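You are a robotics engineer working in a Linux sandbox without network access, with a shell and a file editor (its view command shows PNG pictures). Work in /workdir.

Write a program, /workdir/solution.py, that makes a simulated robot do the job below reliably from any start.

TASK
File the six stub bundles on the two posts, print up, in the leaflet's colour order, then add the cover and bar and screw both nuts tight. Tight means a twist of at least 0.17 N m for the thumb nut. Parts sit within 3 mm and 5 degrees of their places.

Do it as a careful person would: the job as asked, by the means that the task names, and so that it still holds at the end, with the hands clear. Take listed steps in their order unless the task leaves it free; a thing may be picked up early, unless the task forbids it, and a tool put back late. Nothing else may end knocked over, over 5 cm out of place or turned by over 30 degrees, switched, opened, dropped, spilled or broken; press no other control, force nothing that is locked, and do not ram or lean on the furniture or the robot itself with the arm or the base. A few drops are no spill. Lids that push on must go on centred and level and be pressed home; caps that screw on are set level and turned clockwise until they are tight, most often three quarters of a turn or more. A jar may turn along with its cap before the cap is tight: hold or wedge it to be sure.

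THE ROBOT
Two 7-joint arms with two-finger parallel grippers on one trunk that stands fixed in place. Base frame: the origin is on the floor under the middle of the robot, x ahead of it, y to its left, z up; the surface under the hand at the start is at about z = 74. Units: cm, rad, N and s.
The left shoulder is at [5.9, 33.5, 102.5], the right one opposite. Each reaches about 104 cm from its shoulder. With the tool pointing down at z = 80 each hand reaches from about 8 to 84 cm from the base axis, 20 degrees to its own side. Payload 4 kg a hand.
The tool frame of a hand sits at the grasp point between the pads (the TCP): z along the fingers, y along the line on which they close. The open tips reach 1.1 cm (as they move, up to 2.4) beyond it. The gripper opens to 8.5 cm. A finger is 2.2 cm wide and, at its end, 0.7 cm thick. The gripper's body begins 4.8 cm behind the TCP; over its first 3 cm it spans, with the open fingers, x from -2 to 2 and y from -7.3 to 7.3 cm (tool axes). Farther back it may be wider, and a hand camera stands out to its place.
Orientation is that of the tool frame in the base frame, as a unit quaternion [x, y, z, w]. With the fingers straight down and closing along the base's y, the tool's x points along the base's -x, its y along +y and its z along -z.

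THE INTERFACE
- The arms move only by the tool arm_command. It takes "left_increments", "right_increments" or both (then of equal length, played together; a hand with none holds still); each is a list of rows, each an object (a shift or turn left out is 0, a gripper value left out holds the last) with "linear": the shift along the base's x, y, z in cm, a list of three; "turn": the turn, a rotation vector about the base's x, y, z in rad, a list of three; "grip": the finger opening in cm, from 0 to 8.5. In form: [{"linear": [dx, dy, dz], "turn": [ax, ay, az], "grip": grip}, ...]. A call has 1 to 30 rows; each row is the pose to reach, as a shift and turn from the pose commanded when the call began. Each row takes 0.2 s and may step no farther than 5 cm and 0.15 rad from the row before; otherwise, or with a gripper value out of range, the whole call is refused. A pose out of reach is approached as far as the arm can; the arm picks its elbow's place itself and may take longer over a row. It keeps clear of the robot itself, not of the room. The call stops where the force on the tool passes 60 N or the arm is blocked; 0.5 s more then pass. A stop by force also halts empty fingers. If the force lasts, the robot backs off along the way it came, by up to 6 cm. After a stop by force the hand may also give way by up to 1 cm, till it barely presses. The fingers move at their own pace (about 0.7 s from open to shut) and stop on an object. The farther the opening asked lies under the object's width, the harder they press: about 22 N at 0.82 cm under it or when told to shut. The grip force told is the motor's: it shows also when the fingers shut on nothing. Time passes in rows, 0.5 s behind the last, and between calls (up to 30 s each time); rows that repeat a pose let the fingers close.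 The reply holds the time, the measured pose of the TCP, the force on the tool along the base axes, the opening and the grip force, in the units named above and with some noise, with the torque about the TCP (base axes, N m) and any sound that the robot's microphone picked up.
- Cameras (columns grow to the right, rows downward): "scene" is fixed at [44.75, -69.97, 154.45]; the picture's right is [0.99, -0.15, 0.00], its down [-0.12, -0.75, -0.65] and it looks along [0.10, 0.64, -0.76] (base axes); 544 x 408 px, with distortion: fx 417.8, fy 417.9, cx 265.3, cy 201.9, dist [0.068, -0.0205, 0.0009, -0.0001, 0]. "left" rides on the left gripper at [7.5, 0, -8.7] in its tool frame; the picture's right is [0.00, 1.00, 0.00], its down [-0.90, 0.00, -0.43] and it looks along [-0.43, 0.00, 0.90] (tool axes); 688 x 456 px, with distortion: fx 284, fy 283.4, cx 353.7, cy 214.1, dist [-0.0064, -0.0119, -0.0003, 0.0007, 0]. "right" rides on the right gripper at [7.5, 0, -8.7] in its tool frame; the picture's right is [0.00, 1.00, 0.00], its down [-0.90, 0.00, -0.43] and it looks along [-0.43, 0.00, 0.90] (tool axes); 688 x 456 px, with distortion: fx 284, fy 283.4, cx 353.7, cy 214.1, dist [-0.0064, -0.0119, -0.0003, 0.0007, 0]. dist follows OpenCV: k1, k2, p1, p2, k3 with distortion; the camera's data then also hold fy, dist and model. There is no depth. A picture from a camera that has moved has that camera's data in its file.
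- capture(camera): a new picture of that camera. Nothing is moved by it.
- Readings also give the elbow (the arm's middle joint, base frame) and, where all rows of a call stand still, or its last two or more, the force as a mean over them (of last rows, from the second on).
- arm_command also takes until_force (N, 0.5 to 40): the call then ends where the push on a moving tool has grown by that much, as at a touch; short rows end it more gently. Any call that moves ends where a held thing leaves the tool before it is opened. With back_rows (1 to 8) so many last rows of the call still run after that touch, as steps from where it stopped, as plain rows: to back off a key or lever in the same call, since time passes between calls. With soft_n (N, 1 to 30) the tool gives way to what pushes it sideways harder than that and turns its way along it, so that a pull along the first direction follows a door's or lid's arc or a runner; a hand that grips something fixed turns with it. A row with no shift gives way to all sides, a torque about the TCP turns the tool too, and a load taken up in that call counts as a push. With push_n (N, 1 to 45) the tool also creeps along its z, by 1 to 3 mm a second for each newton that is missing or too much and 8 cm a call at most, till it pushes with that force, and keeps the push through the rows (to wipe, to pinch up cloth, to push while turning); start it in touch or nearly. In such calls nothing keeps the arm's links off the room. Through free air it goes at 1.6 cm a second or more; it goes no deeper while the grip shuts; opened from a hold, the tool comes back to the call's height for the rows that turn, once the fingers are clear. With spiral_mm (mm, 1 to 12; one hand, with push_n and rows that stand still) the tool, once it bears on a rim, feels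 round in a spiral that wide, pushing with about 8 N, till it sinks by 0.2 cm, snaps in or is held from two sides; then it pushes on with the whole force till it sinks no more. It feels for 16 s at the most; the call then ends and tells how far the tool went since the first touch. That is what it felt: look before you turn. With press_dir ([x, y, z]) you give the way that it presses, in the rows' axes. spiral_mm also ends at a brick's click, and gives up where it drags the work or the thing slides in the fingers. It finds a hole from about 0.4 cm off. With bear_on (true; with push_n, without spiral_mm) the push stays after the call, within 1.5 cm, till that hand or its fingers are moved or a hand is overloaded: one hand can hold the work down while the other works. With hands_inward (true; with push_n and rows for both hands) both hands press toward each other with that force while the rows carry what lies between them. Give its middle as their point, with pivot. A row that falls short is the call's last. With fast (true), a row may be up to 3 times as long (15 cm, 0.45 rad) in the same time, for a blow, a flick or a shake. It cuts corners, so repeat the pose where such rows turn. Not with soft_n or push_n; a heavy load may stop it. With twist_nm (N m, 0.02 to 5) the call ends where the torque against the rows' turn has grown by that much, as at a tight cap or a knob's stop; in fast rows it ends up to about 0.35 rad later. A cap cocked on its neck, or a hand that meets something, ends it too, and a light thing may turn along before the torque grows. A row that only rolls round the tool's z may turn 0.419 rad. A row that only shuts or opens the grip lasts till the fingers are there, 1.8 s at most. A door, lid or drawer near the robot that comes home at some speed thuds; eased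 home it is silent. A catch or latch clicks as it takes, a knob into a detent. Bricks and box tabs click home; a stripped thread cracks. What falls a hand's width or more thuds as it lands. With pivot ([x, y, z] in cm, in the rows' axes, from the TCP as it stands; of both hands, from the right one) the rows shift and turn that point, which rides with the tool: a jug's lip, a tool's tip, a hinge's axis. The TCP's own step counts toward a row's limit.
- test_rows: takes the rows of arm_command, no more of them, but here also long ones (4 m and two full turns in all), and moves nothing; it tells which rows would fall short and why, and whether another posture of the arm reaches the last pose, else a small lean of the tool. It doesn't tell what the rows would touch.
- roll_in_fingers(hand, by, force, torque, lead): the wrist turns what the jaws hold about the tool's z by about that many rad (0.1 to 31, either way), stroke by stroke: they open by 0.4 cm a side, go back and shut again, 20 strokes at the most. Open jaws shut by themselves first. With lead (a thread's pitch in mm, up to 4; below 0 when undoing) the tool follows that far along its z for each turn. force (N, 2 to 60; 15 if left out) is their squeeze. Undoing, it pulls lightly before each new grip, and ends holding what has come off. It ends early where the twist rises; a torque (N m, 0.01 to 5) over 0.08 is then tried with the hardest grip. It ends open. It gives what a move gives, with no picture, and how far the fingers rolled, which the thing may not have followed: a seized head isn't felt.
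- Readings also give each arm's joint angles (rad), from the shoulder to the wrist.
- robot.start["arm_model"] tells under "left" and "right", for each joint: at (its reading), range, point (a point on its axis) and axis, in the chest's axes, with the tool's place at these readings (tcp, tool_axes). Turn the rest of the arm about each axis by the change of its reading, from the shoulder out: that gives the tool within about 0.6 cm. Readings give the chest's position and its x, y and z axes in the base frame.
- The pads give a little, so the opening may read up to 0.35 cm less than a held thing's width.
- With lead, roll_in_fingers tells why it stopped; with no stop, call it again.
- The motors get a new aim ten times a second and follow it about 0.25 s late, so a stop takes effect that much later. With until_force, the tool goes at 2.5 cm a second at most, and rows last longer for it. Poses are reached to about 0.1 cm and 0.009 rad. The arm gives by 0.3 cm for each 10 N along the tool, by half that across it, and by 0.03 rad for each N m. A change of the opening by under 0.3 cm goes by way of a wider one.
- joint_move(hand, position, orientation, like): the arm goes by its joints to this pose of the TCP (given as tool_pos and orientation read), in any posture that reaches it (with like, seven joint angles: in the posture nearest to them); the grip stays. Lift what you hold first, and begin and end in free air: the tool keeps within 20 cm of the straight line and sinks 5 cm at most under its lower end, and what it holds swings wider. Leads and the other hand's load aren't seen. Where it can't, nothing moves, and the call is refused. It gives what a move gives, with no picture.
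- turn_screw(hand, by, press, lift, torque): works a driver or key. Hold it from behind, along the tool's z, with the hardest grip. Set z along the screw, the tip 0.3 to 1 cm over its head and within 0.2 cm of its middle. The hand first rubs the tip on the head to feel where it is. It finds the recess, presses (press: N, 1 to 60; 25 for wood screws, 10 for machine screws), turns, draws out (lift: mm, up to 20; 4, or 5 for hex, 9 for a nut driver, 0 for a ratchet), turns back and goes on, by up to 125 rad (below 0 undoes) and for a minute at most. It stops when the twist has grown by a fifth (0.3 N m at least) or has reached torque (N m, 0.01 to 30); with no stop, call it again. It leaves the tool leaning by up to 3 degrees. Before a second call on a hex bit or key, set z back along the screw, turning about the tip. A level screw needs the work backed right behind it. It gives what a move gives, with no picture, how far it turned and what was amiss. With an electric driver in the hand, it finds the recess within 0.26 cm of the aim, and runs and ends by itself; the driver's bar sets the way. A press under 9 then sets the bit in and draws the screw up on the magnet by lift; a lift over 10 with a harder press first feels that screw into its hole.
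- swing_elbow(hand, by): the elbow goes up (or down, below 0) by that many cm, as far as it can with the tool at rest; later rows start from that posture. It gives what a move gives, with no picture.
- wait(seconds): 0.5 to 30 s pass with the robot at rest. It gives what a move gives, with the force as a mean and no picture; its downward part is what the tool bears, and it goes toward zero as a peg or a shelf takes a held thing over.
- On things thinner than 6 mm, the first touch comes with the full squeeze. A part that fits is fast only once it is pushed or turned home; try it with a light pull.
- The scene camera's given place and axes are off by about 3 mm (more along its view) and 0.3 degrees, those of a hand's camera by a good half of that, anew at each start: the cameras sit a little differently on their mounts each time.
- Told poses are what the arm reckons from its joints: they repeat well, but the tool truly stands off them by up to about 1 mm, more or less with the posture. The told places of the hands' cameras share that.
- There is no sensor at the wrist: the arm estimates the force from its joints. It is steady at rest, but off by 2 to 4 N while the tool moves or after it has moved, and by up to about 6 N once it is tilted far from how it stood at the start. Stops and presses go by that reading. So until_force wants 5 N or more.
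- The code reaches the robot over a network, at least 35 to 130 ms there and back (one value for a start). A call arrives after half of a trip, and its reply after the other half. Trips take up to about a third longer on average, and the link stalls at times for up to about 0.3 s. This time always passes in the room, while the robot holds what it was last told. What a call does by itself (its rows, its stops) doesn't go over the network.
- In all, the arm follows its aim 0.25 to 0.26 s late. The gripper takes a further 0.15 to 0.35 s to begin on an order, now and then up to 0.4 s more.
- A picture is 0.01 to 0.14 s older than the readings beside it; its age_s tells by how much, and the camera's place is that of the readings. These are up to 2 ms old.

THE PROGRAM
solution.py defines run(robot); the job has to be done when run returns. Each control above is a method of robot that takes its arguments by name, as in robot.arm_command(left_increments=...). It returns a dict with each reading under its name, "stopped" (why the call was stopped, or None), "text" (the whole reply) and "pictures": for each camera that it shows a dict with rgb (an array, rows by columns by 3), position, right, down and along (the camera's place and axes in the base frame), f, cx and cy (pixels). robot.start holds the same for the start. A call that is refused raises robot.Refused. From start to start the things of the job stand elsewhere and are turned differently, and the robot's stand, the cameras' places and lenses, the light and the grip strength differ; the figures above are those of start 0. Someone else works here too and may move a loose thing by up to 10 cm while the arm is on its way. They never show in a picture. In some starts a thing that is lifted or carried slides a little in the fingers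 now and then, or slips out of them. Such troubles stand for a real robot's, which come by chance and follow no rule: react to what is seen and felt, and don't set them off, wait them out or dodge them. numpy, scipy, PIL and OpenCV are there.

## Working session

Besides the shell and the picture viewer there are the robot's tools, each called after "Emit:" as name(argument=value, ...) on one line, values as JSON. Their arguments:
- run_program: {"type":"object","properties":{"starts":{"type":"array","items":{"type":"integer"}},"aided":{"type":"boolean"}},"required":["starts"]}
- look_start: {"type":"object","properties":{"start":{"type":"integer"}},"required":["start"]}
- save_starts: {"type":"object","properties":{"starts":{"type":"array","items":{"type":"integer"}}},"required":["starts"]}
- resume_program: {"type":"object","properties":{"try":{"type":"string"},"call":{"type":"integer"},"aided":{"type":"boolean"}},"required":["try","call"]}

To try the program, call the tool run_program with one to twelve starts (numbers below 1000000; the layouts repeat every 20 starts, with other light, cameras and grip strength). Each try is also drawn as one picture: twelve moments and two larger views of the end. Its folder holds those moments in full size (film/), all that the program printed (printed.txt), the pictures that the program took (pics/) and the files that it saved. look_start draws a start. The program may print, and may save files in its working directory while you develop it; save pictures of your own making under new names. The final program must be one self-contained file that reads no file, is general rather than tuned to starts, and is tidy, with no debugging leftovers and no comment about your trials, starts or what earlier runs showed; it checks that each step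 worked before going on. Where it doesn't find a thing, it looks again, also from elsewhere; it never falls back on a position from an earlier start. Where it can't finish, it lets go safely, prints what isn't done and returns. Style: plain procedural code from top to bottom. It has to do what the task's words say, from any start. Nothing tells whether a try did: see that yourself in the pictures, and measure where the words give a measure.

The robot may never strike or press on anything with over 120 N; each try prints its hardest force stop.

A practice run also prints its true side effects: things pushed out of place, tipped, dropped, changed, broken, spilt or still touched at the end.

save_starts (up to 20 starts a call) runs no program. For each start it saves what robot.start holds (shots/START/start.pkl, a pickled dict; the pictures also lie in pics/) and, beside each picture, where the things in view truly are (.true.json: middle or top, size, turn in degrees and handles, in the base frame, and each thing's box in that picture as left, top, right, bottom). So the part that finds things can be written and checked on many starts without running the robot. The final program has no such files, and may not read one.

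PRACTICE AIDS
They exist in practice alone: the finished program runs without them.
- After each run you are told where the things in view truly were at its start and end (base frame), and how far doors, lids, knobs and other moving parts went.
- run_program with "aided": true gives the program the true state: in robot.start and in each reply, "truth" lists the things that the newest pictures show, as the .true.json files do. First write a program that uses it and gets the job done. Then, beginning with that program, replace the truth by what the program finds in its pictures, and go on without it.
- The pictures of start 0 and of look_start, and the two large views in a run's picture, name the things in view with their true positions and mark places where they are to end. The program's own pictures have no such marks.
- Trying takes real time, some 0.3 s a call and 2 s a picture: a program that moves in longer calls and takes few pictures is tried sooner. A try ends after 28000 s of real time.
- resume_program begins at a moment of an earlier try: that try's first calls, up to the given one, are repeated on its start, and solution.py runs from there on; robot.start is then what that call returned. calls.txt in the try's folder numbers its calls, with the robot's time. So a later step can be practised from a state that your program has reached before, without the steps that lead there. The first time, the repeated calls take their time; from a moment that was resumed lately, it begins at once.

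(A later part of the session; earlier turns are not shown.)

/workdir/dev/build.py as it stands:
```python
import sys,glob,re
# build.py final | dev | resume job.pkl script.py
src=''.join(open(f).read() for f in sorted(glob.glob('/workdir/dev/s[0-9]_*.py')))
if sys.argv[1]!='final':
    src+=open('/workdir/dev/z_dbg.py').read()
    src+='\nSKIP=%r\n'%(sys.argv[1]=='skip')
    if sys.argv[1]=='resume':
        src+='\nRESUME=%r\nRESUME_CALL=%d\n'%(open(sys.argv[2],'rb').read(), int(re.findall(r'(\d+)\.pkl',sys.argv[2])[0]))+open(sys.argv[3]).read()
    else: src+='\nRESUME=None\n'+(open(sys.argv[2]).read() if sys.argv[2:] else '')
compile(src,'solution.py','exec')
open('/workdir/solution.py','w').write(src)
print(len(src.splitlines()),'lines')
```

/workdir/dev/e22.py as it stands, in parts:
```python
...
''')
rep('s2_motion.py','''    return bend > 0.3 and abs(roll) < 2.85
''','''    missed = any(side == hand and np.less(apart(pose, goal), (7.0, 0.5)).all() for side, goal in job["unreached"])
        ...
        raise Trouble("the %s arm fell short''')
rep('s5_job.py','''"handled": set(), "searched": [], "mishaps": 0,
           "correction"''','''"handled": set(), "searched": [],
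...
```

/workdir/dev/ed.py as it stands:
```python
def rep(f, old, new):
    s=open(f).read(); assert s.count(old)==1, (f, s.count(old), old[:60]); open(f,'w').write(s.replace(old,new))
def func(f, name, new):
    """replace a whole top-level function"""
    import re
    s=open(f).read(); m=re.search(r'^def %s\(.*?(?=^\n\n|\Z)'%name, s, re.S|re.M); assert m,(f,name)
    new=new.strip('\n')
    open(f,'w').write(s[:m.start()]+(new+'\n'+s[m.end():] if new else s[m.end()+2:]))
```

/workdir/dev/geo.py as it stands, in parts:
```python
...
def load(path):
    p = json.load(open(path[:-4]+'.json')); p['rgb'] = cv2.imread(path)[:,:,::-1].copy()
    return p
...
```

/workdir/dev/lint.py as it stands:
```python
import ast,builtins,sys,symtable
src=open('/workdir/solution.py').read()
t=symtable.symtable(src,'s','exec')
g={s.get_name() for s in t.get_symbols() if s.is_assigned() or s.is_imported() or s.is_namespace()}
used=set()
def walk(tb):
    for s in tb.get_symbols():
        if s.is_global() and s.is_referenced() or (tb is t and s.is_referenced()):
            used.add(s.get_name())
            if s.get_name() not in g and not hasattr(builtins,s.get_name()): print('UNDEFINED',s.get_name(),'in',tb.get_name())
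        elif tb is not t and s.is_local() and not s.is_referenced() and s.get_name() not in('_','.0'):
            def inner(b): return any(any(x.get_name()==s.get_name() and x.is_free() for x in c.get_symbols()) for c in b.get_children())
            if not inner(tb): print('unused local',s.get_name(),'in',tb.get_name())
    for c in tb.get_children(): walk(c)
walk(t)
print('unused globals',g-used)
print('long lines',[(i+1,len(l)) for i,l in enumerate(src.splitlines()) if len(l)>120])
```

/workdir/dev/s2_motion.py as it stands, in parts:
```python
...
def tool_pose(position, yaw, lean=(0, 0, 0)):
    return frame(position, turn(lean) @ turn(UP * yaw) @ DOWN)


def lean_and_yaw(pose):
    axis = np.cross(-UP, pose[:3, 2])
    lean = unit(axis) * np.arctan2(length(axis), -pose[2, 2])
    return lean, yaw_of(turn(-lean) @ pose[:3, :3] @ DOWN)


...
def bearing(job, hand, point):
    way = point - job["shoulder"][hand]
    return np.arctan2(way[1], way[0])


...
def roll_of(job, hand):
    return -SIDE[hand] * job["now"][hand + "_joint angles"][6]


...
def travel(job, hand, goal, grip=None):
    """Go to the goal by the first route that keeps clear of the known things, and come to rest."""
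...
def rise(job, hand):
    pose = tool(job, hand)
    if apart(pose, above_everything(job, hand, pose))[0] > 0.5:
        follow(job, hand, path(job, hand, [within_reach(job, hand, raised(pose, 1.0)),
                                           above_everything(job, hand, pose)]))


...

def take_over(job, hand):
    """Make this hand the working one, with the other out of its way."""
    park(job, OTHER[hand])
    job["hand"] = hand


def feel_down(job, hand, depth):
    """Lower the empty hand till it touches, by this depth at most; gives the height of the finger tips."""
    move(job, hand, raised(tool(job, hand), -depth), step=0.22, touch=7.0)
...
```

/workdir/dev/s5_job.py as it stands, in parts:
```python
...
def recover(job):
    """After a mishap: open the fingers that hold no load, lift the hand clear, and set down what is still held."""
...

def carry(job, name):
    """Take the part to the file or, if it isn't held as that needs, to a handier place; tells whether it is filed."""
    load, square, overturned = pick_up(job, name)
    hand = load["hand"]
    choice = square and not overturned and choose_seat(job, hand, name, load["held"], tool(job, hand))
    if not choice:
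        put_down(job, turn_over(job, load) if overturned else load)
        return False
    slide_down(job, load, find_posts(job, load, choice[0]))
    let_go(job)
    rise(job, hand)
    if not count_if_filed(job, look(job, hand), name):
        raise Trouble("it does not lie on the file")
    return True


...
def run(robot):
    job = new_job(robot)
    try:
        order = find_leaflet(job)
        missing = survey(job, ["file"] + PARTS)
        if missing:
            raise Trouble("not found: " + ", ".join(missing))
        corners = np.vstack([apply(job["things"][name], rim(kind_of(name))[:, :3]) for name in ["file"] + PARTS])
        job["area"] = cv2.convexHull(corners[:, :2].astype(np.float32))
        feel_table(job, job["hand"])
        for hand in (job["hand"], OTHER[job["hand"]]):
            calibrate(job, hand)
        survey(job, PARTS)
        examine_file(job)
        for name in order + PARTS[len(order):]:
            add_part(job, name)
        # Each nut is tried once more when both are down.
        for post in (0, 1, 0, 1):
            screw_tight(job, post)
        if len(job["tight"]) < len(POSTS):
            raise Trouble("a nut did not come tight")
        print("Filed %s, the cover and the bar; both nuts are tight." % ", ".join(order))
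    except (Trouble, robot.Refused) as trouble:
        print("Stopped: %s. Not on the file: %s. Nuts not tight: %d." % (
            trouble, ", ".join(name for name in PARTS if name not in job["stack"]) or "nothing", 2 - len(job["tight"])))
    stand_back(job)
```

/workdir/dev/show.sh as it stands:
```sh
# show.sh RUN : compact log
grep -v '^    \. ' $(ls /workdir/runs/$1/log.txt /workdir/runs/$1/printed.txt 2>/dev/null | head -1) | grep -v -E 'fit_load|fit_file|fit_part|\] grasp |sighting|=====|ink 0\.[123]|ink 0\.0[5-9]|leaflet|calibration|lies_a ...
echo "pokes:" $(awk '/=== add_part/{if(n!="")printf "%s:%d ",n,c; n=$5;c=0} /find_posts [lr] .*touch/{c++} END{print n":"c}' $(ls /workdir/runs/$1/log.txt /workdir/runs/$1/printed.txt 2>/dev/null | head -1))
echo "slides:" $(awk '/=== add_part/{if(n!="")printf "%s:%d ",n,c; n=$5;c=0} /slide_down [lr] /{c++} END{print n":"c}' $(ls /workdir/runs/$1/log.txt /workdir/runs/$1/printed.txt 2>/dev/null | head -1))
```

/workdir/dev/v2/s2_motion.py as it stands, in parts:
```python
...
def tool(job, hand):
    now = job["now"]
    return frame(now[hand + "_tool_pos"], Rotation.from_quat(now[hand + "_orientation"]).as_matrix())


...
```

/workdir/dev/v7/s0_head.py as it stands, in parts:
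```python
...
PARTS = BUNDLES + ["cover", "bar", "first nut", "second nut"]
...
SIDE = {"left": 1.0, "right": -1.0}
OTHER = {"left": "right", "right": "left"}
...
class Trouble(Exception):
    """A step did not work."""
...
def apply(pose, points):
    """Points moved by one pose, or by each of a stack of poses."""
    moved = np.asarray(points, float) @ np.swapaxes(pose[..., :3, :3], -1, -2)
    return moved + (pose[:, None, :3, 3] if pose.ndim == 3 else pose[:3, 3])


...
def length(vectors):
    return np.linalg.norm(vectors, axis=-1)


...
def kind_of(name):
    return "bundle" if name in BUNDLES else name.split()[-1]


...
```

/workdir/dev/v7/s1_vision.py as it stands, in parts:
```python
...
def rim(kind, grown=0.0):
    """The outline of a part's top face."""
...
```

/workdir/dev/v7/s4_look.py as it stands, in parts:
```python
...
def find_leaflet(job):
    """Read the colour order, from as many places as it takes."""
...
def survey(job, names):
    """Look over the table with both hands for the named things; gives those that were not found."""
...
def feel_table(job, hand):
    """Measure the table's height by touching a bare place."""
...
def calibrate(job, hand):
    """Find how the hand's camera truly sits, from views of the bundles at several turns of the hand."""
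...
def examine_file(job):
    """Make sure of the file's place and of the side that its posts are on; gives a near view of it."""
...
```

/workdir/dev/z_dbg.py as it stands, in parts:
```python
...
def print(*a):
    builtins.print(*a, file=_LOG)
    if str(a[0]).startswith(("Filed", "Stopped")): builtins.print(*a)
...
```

```bash
cd /workdir/dev; python - <<'E'
from ed import *
import pickle
print(pickle.load(open('/workdir/shots/400015/start.pkl','rb'))['left_joint angles'])
func('s2_motion.py','park','''
def wound_up(job, hand):
    """Whether the arm has drifted into a posture in which its joints run out of range."""
    angles = np.array(job["now"][hand + "_joint angles"])
    return angles[[1, 5]].min() < 0 or np.abs(angles[[0, 2, 4]]).max() > 2.0


def park(job, hand):
    """Take the hand aside, and unwind its arm there if need be."""
    place = job["shoulder"][hand] + [32, SIDE[hand] * 16, 0]
    ahead, roll = bearing(job, hand, place), np.clip(roll_of(job, hand), -2.4, 2.4)
    goal = tool_pose(place, ahead + np.pi + roll)
    if length(tool(job, hand)[:3, 3] - place) > 3:
        rise(job, hand)
        travel(job, hand, goal)
    if wound_up(job, hand):
        elbow_up = [-SIDE[hand] * float(ahead), 0.15, 0.0, 1.8, 0.0, 1.2, -SIDE[hand] * float(roll)]
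        job["now"] = job["robot"].joint_move(hand=hand, position=place.tolist(), like=elbow_up,
                                             orientation=Rotation.from_matrix(goal[:3, :3]).as_quat().tolist())
        job["aim"][hand] = tool(job, hand)
        job["unreached"].clear()
''')
func('s2_motion.py','take_over','''
def take_over(job, hand):
    """Make this hand the working one, with the other out of its way."""
    park(job, OTHER[hand])
    job["hand"] = hand
    if wound_up(job, hand):
        park(job, hand)
''')
rep('s5_job.py','''def carry(job, name):''','''def prepare(job):
    """Read the leaflet, find the things and adjust the cameras, starting over after a mishap; gives the order."""
    for again in range(3):
        try:
            if again:
                recover(job)
            order = find_leaflet(job)
            missing = survey(job, ["file"] + PARTS)
            if missing:
                raise Trouble("not found: " + ", ".join(missing))
            corners = np.vstack([apply(job["things"][name], rim(kind_of(name))[:, :3]) for name in ["file"] + PARTS])
            job["area"] = cv2.convexHull(corners[:, :2].astype(np.float32))
            feel_table(job, job["hand"])
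            for hand in (job["hand"], OTHER[job["hand"]]):
                calibrate(job, hand)
            survey(job, PARTS)
            examine_file(job)
            return order
        except (Trouble, job["robot"].Refused) as trouble:
            print("preparing: %s" % trouble)
    raise Trouble("the work could not be prepared")


def carry(job, name):''')
s=open('s5_job.py').read()
i=s.index('        order = find_leaflet(job)\n        missing'); j=s.index('        for name in order + PARTS')
s=s[:i]+'        order = prepare(job)\n'+s[j:]
open('s5_job.py','w').write(s)
E
tail -22 s5_job.py; python build.py final; python lint.py | grep -v "unused local"; python build.py skip
```

```text
[2.196, -0.55, 1.288, 1.62, 0.529, 1.674, 2.248]
                       for hand in SIDE}
    job["mount"] = {hand: inverse(tool(job, hand)) @ told_camera_pose(start["pictures"][hand]) for hand in SIDE}
    job["aim"] = {hand: tool(job, hand) for hand in SIDE}
    return job


def run(robot):
    job = new_job(robot)
    try:
        order = prepare(job)
        for name in order + PARTS[len(order):]:
            add_part(job, name)
        # Each nut is tried once more when both are down.
        for post in (0, 1, 0, 1):
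            screw_tight(job, post)
        if len(job["tight"]) < len(POSTS):
            raise Trouble("a nut did not come tight")
        print("Filed %s, the cover and the bar; both nuts are tight." % ", ".join(order))
    except (Trouble, robot.Refused) as trouble:
        print("Stopped: %s. Not on the file: %s. Nuts not tight: %d." % (
            trouble, ", ".join(name for name in PARTS if name not in job["stack"]) or "nothing", 2 - len(job["tight"])))
    stand_back(job)
1837 lines
unused globals {'run'}
long lines []
1985 lines
```

Emit:
run_program(starts=[400015,218,98765], aided=true)

```text
start 400015: the program ran to its end; ended at 650 s after 403 calls; force stops 0; side effects: none; picture: runs/020_start400015/film.png
truly, at the start (base frame, cm): two-post bill file middle [70.7, 3.2, 78.4], turned 30.0 degrees; blue stub bundle middle [43.0, -29.0, 74.4], turned 164.0 degrees; yellow stub bundle middle [74.1, 35.8, 74.4], turned -171.0 degrees; orange stub bundle middle [70.1, -23.5, 74.4], turned 65.0 degrees; green stub bundle middle [43.7, 28.1, 74.4], turned 166.0 degrees; pink stub bundle middle [48.0, 14.0, 74.4], turned -166.0 degrees; purple stub bundle middle [47.7, -7.4, 74.4], turned 14.0 degrees; red file cover middle [73.6, 21.5, 75.3], turned -103.0 degrees; clamp bar middle [80.5, 20.0, 75.4], turned -103.0 degrees; thumb nut middle [58.4, -15.4, 74.7], turned 135.0 degrees; thumb nut middle [59.1, -31.7, 74.7], turned 175.0 degrees
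truly, at the end (base frame, cm): two-post bill file middle [70.7, 3.2, 78.4], turned 30.0 degrees; blue stub bundle middle [70.8, 3.1, 75.8], turned 30.0 degrees; yellow stub bundle middle [70.8, 3.2, 76.7], turned 30.0 degrees; orange stub bundle middle [70.8, 3.1, 77.6], turned 30.0 degrees; green stub bundle middle [70.8, 3.1, 78.5], turned 30.0 degrees; pink stub bundle middle [70.8, 3.1, 79.4], turned 30.0 degrees; purple stub bundle middle [70.6, 3.2, 80.3], turned 30.0 degrees; red file cover middle [70.7, 3.1, 80.9], turned 30.0 degrees; clamp bar middle [69.9, 4.5, 81.3], turned -150.0 degrees; thumb nut middle [66.8, 2.8, 82.7], turned -69.0 degrees; thumb nut middle [72.9, 6.3, 82.7], turned -59.0 degrees
Stopped: a nut did not come tight. Not on the file: nothing. Nuts not tight: 2.

start 218: the program ran to its end; ended at 442 s after 268 calls; force stops 0; side effects: none; picture: runs/020_start218/film.png
truly, at the start (base frame, cm): two-post bill file middle [62.3, -25.6, 78.4], turned -91.0 degrees; blue stub bundle middle [37.7, -50.1, 74.4], turned -77.0 degrees; yellow stub bundle middle [64.0, -3.6, 74.4], turned -97.0 degrees; orange stub bundle middle [71.9, -45.4, 74.4], turned -92.0 degrees; green stub bundle middle [59.3, 15.9, 74.4], turned -58.0 degrees; pink stub bundle middle [52.6, -3.1, 74.4], turned 94.0 degrees; purple stub bundle middle [42.9, -25.7, 74.4], turned -169.0 degrees; red file cover middle [77.1, -2.0, 75.3], turned -104.0 degrees; clamp bar middle [84.0, -3.7, 75.4], turned -104.0 degrees; thumb nut middle [73.9, -17.6, 74.7], turned 113.0 degrees; thumb nut middle [76.6, -25.4, 74.7], turned -73.0 degrees
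truly, at the end (base frame, cm): two-post bill file middle [62.3, -25.5, 78.4], turned -91.0 degrees; blue stub bundle middle [62.3, -25.6, 75.8], turned -90.0 degrees; yellow stub bundle middle [62.4, -25.6, 76.7], turned -91.0 degrees; orange stub bundle middle [62.4, -25.5, 77.6], turned -90.0 degrees; green stub bundle middle [62.4, -25.6, 78.5], turned -90.0 degrees; pink stub bundle middle [62.4, -25.5, 79.4], turned -90.0 degrees; purple stub bundle middle [62.4, -25.6, 80.3], turned -90.0 degrees; red file cover middle [62.4, -25.6, 80.9], turned -90.0 degrees; clamp bar middle [64.0, -25.6, 81.3], turned -91.0 degrees; thumb nut middle [64.0, -22.1, 82.7], turned 112.0 degrees; thumb nut middle [64.0, -29.0, 82.7], turned -66.0 degrees
Stopped: a nut did not come tight. Not on the file: nothing. Nuts not tight: 2.

start 98765: the program ran to its end; ended at 527 s after 327 calls; force stops 0; side effects: none; picture: runs/020_start98765/film.png
truly, at the start (base frame, cm): two-post bill file middle [70.2, -7.8, 78.4], turned -24.0 degrees; blue stub bundle middle [66.2, -57.9, 74.4], turned -99.0 degrees; yellow stub bundle middle [65.5, 13.2, 74.4], turned -77.0 degrees; orange stub bundle middle [66.7, -33.9, 74.4], turned -85.0 degrees; green stub bundle middle [53.3, 34.9, 74.4], turned -1.0 degrees; pink stub bundle middle [50.6, 4.6, 74.4], turned -177.0 degrees; purple stub bundle middle [46.9, -17.1, 74.4], turned -74.0 degrees; red file cover middle [75.7, 16.8, 75.3], turned -89.0 degrees; clamp bar middle [82.8, 17.0, 75.4], turned -89.0 degrees; thumb nut middle [75.6, -22.5, 74.7], turned 55.0 degrees; thumb nut middle [77.2, -33.0, 74.7], turned 49.0 degrees
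truly, at the end (base frame, cm): two-post bill file middle [70.3, -7.8, 78.4], turned -24.0 degrees; blue stub bundle middle [70.2, -7.8, 75.8], turned -24.0 degrees; yellow stub bundle middle [70.4, -7.8, 76.7], turned -24.0 degrees; orange stub bundle middle [70.2, -7.8, 77.6], turned -23.0 degrees; green stub bundle middle [70.2, -7.8, 78.5], turned -24.0 degrees; pink stub bundle middle [70.3, -7.8, 79.4], turned -24.0 degrees; purple stub bundle middle [70.4, -7.7, 80.3], turned -24.0 degrees; red file cover middle [70.3, -7.8, 80.9], turned -24.0 degrees; clamp bar middle [70.9, -6.4, 81.3], turned 156.0 degrees; thumb nut middle [67.7, -4.9, 82.7], turned 61.0 degrees; thumb nut middle [74.1, -7.7, 82.7], turned 57.0 degrees
Stopped: a nut did not come tight. Not on the file: nothing. Nuts not tight: 2.
```

```bash
cd /workdir/dev; for r in 400015 218 98765; do echo "== $r"; grep -c joint_move ../runs/020_start$r/calls.txt; bash show.sh 020_start$r | cut -c1-150; done; grep -m3 -A1 "^    \. [123] " ../runs/020_start400015/log.txt | cut -c1-150
```

```text
== 400015
1
{'stopped': None, 'time_s': 8.7} [-0.15, -0.01, -0.05]
purple: it slid in the fingers
[186 318s] AROUND purple ('(57.96 9.96 74.96 y30.2 t0.2)', 'TRUE purple [57.9, 9.9] top74.9 y30.0 t0')
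cover: it left the fingers
[223 365s] AROUND cover ('(69.90 17.36 75.08 y-45.8 t14.9)', 'TRUE red fi [69.9, 17.4] top75.8 y134.0 t15')
[235 395s] ink 0.049
bar: it left the fingers
[281 460s] AROUND bar ('(63.81 16.13 74.51 y88.2 t1.2)', 'TRUE clamp  [63.8, 16.1] top74.5 y-92.0 t0')
first nut: it left the fingers
[316 515s] AROUND first nut ('(62.47 -9.47 75.08 y73.9 t2.4)', 'TRUE thumb  [62.4, -9.5] top75.4 y-57.0 t180')
[322 525s] felt 74.93 lies_overturned
[328 534s] TURN OVER first nut
[348 573s] felt 75.40 lies_overturned
[384 624s] felt 75.37 lies_overturned
Stopped: a nut did not come tight. Not on the file: nothing. Nuts not tight: 2.
[403 650s] END
pokes: blue:0 yellow:0 orange:0 green:0 pink:0 purple:0 cover:0 bar:0 first:0 second:0
slides: blue:1 yellow:1 orange:1 green:1 pink:1 purple:1 cover:1 bar:1 first:1 second:1
== 218
0
Stopped: a nut did not come tight. Not on the file: nothing. Nuts not tight: 2.
[268 442s] END
pokes: blue:0 yellow:0 orange:0 green:0 pink:0 purple:0 cover:0 bar:0 first:0 second:0
slides: blue:1 yellow:1 orange:1 green:1 pink:1 purple:4 cover:2 bar:2 first:1 second:1
== 98765
0
green: a finger came down on something
[156 281s] AROUND green ('(51.03 19.64 74.99 y-0.4 t0.3)', 'TRUE green  [51.0, 19.7] top74.9 y0.0 t0')
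[214 365s] ink 0.042
cover: the fingers did not close on it
[226 380s] AROUND cover ('(75.76 16.80 75.58 y-88.5 t0.9)', 'TRUE red fi [75.8, 16.8] top75.5 y-89.0 t0')
Stopped: a nut did not come tight. Not on the file: nothing. Nuts not tight: 2.
[327 527s] END
pokes: blue:0 yellow:0 orange:0 green:0 pink:0 purple:0 cover:0 bar:0 first:0 second:0
slides: blue:1 yellow:1 orange:1 green:1 pink:1 purple:1 cover:1 bar:1 first:1 second:1
    . 1 park>travel l [37.95, 49.02, 102.51] w8.52 g0 F[0.6, -0.1, 0.3] Tz-0.15 q7=1.62 2.8s  
    . 2 take_over>park l [37.97, 48.94, 102.47] w8.52 g0 F[0.2, 0.6, 0.9] Tz-0.05 q7=2.25 8.7s  
       {'stopped': None, 'time_s': 8.7} [-0.15, -0.01, -0.05]
    . 3 find_leaflet>travel r [63.94, -12.02, 107.95] w8.52 g0 F[1.4, -1.0, 0.2] Tz-0.02 q7=1.97 10.7s  
[4 11s] leaflet ('(93.87 -7.57 87.52 y-88.9 t59.9)', ['blue', 'yellow', 'orange', 'green', 'pink', 'purple'])
```

Emit:
save_starts(starts=[300000,300001,300002,300003,300004,300005,300006,300007,300008,300009,300010,300011,300012,300013,300014,300015,300016,300017,300018,300019])

```text
shots/300000: start.pkl, pics/000_scene.true.json, pics/000_right.true.json, pics/000_left.true.json
shots/300001: start.pkl, pics/000_scene.true.json, pics/000_right.true.json, pics/000_left.true.json
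shots/300002: start.pkl, pics/000_scene.true.json, pics/000_right.true.json, pics/000_left.true.json
shots/300003: start.pkl, pics/000_scene.true.json, pics/000_right.true.json, pics/000_left.true.json
shots/300004: start.pkl, pics/000_scene.true.json, pics/000_right.true.json, pics/000_left.true.json
shots/300005: start.pkl, pics/000_scene.true.json, pics/000_right.true.json, pics/000_left.true.json
shots/300006: start.pkl, pics/000_scene.true.json, pics/000_right.true.json, pics/000_left.true.json
shots/300007: start.pkl, pics/000_scene.true.json, pics/000_right.true.json, pics/000_left.true.json
shots/300008: start.pkl, pics/000_scene.true.json, pics/000_right.true.json, pics/000_left.true.json
shots/300009: start.pkl, pics/000_scene.true.json, pics/000_right.true.json, pics/000_left.true.json
shots/300010: start.pkl, pics/000_scene.true.json, pics/000_right.true.json, pics/000_left.true.json
shots/300011: start.pkl, pics/000_scene.true.json, pics/000_right.true.json, pics/000_left.true.json
shots/300012: start.pkl, pics/000_scene.true.json, pics/000_right.true.json, pics/000_left.true.json
shots/300013: start.pkl, pics/000_scene.true.json, pics/000_right.true.json, pics/000_left.true.json
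shots/300014: start.pkl, pics/000_scene.true.json, pics/000_right.true.json, pics/000_left.true.json
shots/300015: start.pkl, pics/000_scene.true.json, pics/000_right.true.json, pics/000_left.true.json
shots/300016: start.pkl, pics/000_scene.true.json, pics/000_right.true.json, pics/000_left.true.json
shots/300017: start.pkl, pics/000_scene.true.json, pics/000_right.true.json, pics/000_left.true.json
shots/300018: start.pkl, pics/000_scene.true.json, pics/000_right.true.json, pics/000_left.true.json
shots/300019: start.pkl, pics/000_scene.true.json, pics/000_right.true.json, pics/000_left.true.json
```

Emit:
save_starts(starts=[610020,610021,610022,610023,610024,610025,610026,610027,610028,610029,610030,610031,610032,610033,610034,610035,610036,610037,610038,610039])

```text
shots/610020: start.pkl, pics/000_scene.true.json, pics/000_right.true.json, pics/000_left.true.json
shots/610021: start.pkl, pics/000_scene.true.json, pics/000_right.true.json, pics/000_left.true.json
shots/610022: start.pkl, pics/000_scene.true.json, pics/000_right.true.json, pics/000_left.true.json
shots/610023: start.pkl, pics/000_scene.true.json, pics/000_right.true.json, pics/000_left.true.json
shots/610024: start.pkl, pics/000_scene.true.json, pics/000_right.true.json, pics/000_left.true.json
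shots/610025: start.pkl, pics/000_scene.true.json, pics/000_right.true.json, pics/000_left.true.json
shots/610026: start.pkl, pics/000_scene.true.json, pics/000_right.true.json, pics/000_left.true.json
shots/610027: start.pkl, pics/000_scene.true.json, pics/000_right.true.json, pics/000_left.true.json
shots/610028: start.pkl, pics/000_scene.true.json, pics/000_right.true.json, pics/000_left.true.json
shots/610029: start.pkl, pics/000_scene.true.json, pics/000_right.true.json, pics/000_left.true.json
shots/610030: start.pkl, pics/000_scene.true.json, pics/000_right.true.json, pics/000_left.true.json
shots/610031: start.pkl, pics/000_scene.true.json, pics/000_right.true.json, pics/000_left.true.json
shots/610032: start.pkl, pics/000_scene.true.json, pics/000_right.true.json, pics/000_left.true.json
shots/610033: start.pkl, pics/000_scene.true.json, pics/000_right.true.json, pics/000_left.true.json
shots/610034: start.pkl, pics/000_scene.true.json, pics/000_right.true.json, pics/000_left.true.json
shots/610035: start.pkl, pics/000_scene.true.json, pics/000_right.true.json, pics/000_left.true.json
shots/610036: start.pkl, pics/000_scene.true.json, pics/000_right.true.json, pics/000_left.true.json
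shots/610037: start.pkl, pics/000_scene.true.json, pics/000_right.true.json, pics/000_left.true.json
shots/610038: start.pkl, pics/000_scene.true.json, pics/000_right.true.json, pics/000_left.true.json
shots/610039: start.pkl, pics/000_scene.true.json, pics/000_right.true.json, pics/000_left.true.json
```

Emit:
save_starts(starts=[7040,7041,7042,7043,7044,7045,7046,7047,7048,7049,7050,7051,7052,7053,7054,7055,7056,7057,7058,7059])

```text
shots/7040: start.pkl, pics/000_scene.true.json, pics/000_right.true.json, pics/000_left.true.json
shots/7041: start.pkl, pics/000_scene.true.json, pics/000_right.true.json, pics/000_left.true.json
shots/7042: start.pkl, pics/000_scene.true.json, pics/000_right.true.json, pics/000_left.true.json
shots/7043: start.pkl, pics/000_scene.true.json, pics/000_right.true.json, pics/000_left.true.json
shots/7044: start.pkl, pics/000_scene.true.json, pics/000_right.true.json, pics/000_left.true.json
shots/7045: start.pkl, pics/000_scene.true.json, pics/000_right.true.json, pics/000_left.true.json
shots/7046: start.pkl, pics/000_scene.true.json, pics/000_right.true.json, pics/000_left.true.json
shots/7047: start.pkl, pics/000_scene.true.json, pics/000_right.true.json, pics/000_left.true.json
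shots/7048: start.pkl, pics/000_scene.true.json, pics/000_right.true.json, pics/000_left.true.json
shots/7049: start.pkl, pics/000_scene.true.json, pics/000_right.true.json, pics/000_left.true.json
shots/7050: start.pkl, pics/000_scene.true.json, pics/000_right.true.json, pics/000_left.true.json
shots/7051: start.pkl, pics/000_scene.true.json, pics/000_right.true.json, pics/000_left.true.json
shots/7052: start.pkl, pics/000_scene.true.json, pics/000_right.true.json, pics/000_left.true.json
shots/7053: start.pkl, pics/000_scene.true.json, pics/000_right.true.json, pics/000_left.true.json
shots/7054: start.pkl, pics/000_scene.true.json, pics/000_right.true.json, pics/000_left.true.json
shots/7055: start.pkl, pics/000_scene.true.json, pics/000_right.true.json, pics/000_left.true.json
shots/7056: start.pkl, pics/000_scene.true.json, pics/000_right.true.json, pics/000_left.true.json
shots/7057: start.pkl, pics/000_scene.true.json, pics/000_right.true.json, pics/000_left.true.json
shots/7058: start.pkl, pics/000_scene.true.json, pics/000_right.true.json, pics/000_left.true.json
shots/7059: start.pkl, pics/000_scene.true.json, pics/000_right.true.json, pics/000_left.true.json
```

```bash
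cd /workdir/dev; cat > t21.py <<'E'
from off import *
R=[]
for f in sorted(glob.glob('/workdir/shots/*/start.pkl'),key=lambda f:int(f.split('/')[-2])):
    s=int(f.split('/')[-2]); d=pickle.load(open(f,'rb')); job={'now':d}
    for h in SIDE:
        q=np.array(d[h+'_joint angles']); T=tool(job,h)
        if wound_up(job,h) or abs(q[[0,2,4]]).max()>1.5: print(s,h,q)
        R.append([*T[:3,3]*[1,SIDE[h],1],length(lean_and_yaw(T)[0]),lean_and_yaw(T)[1],*d['chest position'],d[h+'_width'],d['pictures'][h]['f'],d['pictures'][h]['rgb'].mean(),*d['pictures'][h]['rgb'].shape[:2]])
R=np.array(R); print(len(R)); print(np.percentile(R,[0,5,50,95,100],0))
E
python t21.py
```

```text
7051 right [-0.81  0.68 -1.54  1.63  0.68  1.51  2.37]
7053 left [-0.9   0.68 -1.65  1.61  0.68  1.59  2.38]
300008 right [-0.81  0.63 -1.52  1.57  0.62  1.54  2.43]
400015 left [ 2.2  -0.55  1.29  1.62  0.53  1.67  2.25]
162
[[ 31.11   1.48 100.5    0.    -0.    -0.02  -0.03 102.46   8.5  284.    72.31 456.   688.  ]
 [ 41.17   8.89 101.26   0.    -0.    -0.02  -0.02 102.46   8.5  284.    87.44 456.   688.  ]
 [ 46.14  20.32 105.2    0.     0.     0.    -0.   102.48   8.52 284.   103.68 456.   688.  ]
 [ 52.59  35.68 110.84   0.     0.     0.02   0.02 102.5    8.53 284.   131.65 456.   688.  ]
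 [ 55.99  57.09 111.34   0.     0.01   0.02   0.03 102.51   8.53 284.   150.73 456.   688.  ]]
```

```bash
cd /workdir/dev; python build.py final; python lint.py | grep -v "unused local"; wc -l /workdir/solution.py; grep -n -i "truth\|pickle\|open(\|debug\|imwrite\|\.save" /workdir/solution.py | head -20; sed -n 1,80p /workdir/solution.py
```

```text
1837 lines
unused globals {'run'}
long lines []
1837 /workdir/solution.py
"""File six stub bundles on a two-post file, add the cover and the bar, and screw both nuts tight.

The hands' cameras read the leaflet and find the parts by fitting their outlines to the pictures. Each part
is measured in the fingers, lowered onto the posts by feel, and looked at before the next one is fetched.
A part that is lost or moved on the way is searched for and taken anew.

Lengths are in cm. A pose is a 4 x 4 matrix in the base frame. The frame of a part lies in the middle
of its top face, with x along the part and y toward its holes.
"""
import itertools
import re

import cv2
import numpy as np
from scipy.optimize import least_squares
from scipy.spatial.transform import Rotation

# The parts: length, width, thickness, and the middles of their holes.
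SIZE = {"bundle": (15.0, 5.6, 0.9), "cover": (15.4, 5.8, 0.3), "bar": (11.0, 1.6, 0.5),
        "nut": (2.45, 2.45, 1.4), "file": (18.0, 8.5, 1.4), "leaflet": (42.0, 30.0, 0.4)}
POSTS = [(-3.5, 1.6), (3.5, 1.6)]
HOLES = {"bundle": POSTS, "cover": POSTS, "bar": [(-3.5, 0.0), (3.5, 0.0)], "nut": [(0.0, 0.0)], "file": []}
POST_HEIGHT, POST_RADIUS = 7.4, 0.25
FILE_HEIGHT = SIZE["file"][2] + POST_HEIGHT
NUT_COLLAR_HEIGHT = 0.4
REST_HEIGHT = 1.2
LEAFLET_CELL, LEAFLET_SLOPE = (10.2, 8.8), np.radians(60)
THREAD_START, THREAD_PITCH_MM = 6.6, 0.8
ASKED_TORQUE, ENOUGH_TORQUE = 0.3, 0.24

BUNDLES = ["blue", "green", "orange", "pink", "purple", "yellow"]
PARTS = BUNDLES + ["cover", "bar", "first nut", "second nut"]

# Hue and its tolerance in degrees, and least saturation, with the table taken as grey.
COLOUR = {"blue": (211, 22, 0.27), "green": (127, 35, 0.16), "orange": (27, 12, 0.38), "pink": (330, 24, 0.1),
          "purple": (270, 22, 0.18), "yellow": (54, 12, 0.38), "cover": (2, 14, 0.33), "nut": (47, 19, 0.25),
          "brass": (49, 16, 0.25)}

# The robot.
UP = np.array([0.0, 0.0, 1.0])
DOWN = np.diag([-1.0, 1.0, -1.0])
SIDE = {"left": 1.0, "right": -1.0}
OTHER = {"left": "right", "right": "left"}
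UPPER_ARM, FOREARM, WRIST_TO_TOOL = 42.08, 31.44, 30.95
WRIST_REACH = (27.0, 72.8)
ROUGH_TABLE_HEIGHT = 74.0


class Trouble(Exception):
    """A step did not work."""


# ---------------------------------------------------------------- geometry

def turn(vector):
    return Rotation.from_rotvec(np.array(vector, float)).as_matrix()


def turn_of(matrix):
    return Rotation.from_matrix(matrix[:3, :3]).as_rotvec()


def frame(position=(0, 0, 0), rotation=None):
    pose = np.eye(4)
    pose[:3, 3] = position
    if rotation is not None:
        pose[:3, :3] = rotation
    return pose


def flat(x=0.0, y=0.0, z=0.0, yaw=0.0):
    return frame((x, y, z), turn(UP * yaw))


def raised(pose, height):
    return frame(UP * height) @ pose


def inverse(pose):
    return np.linalg.inv(pose)
```

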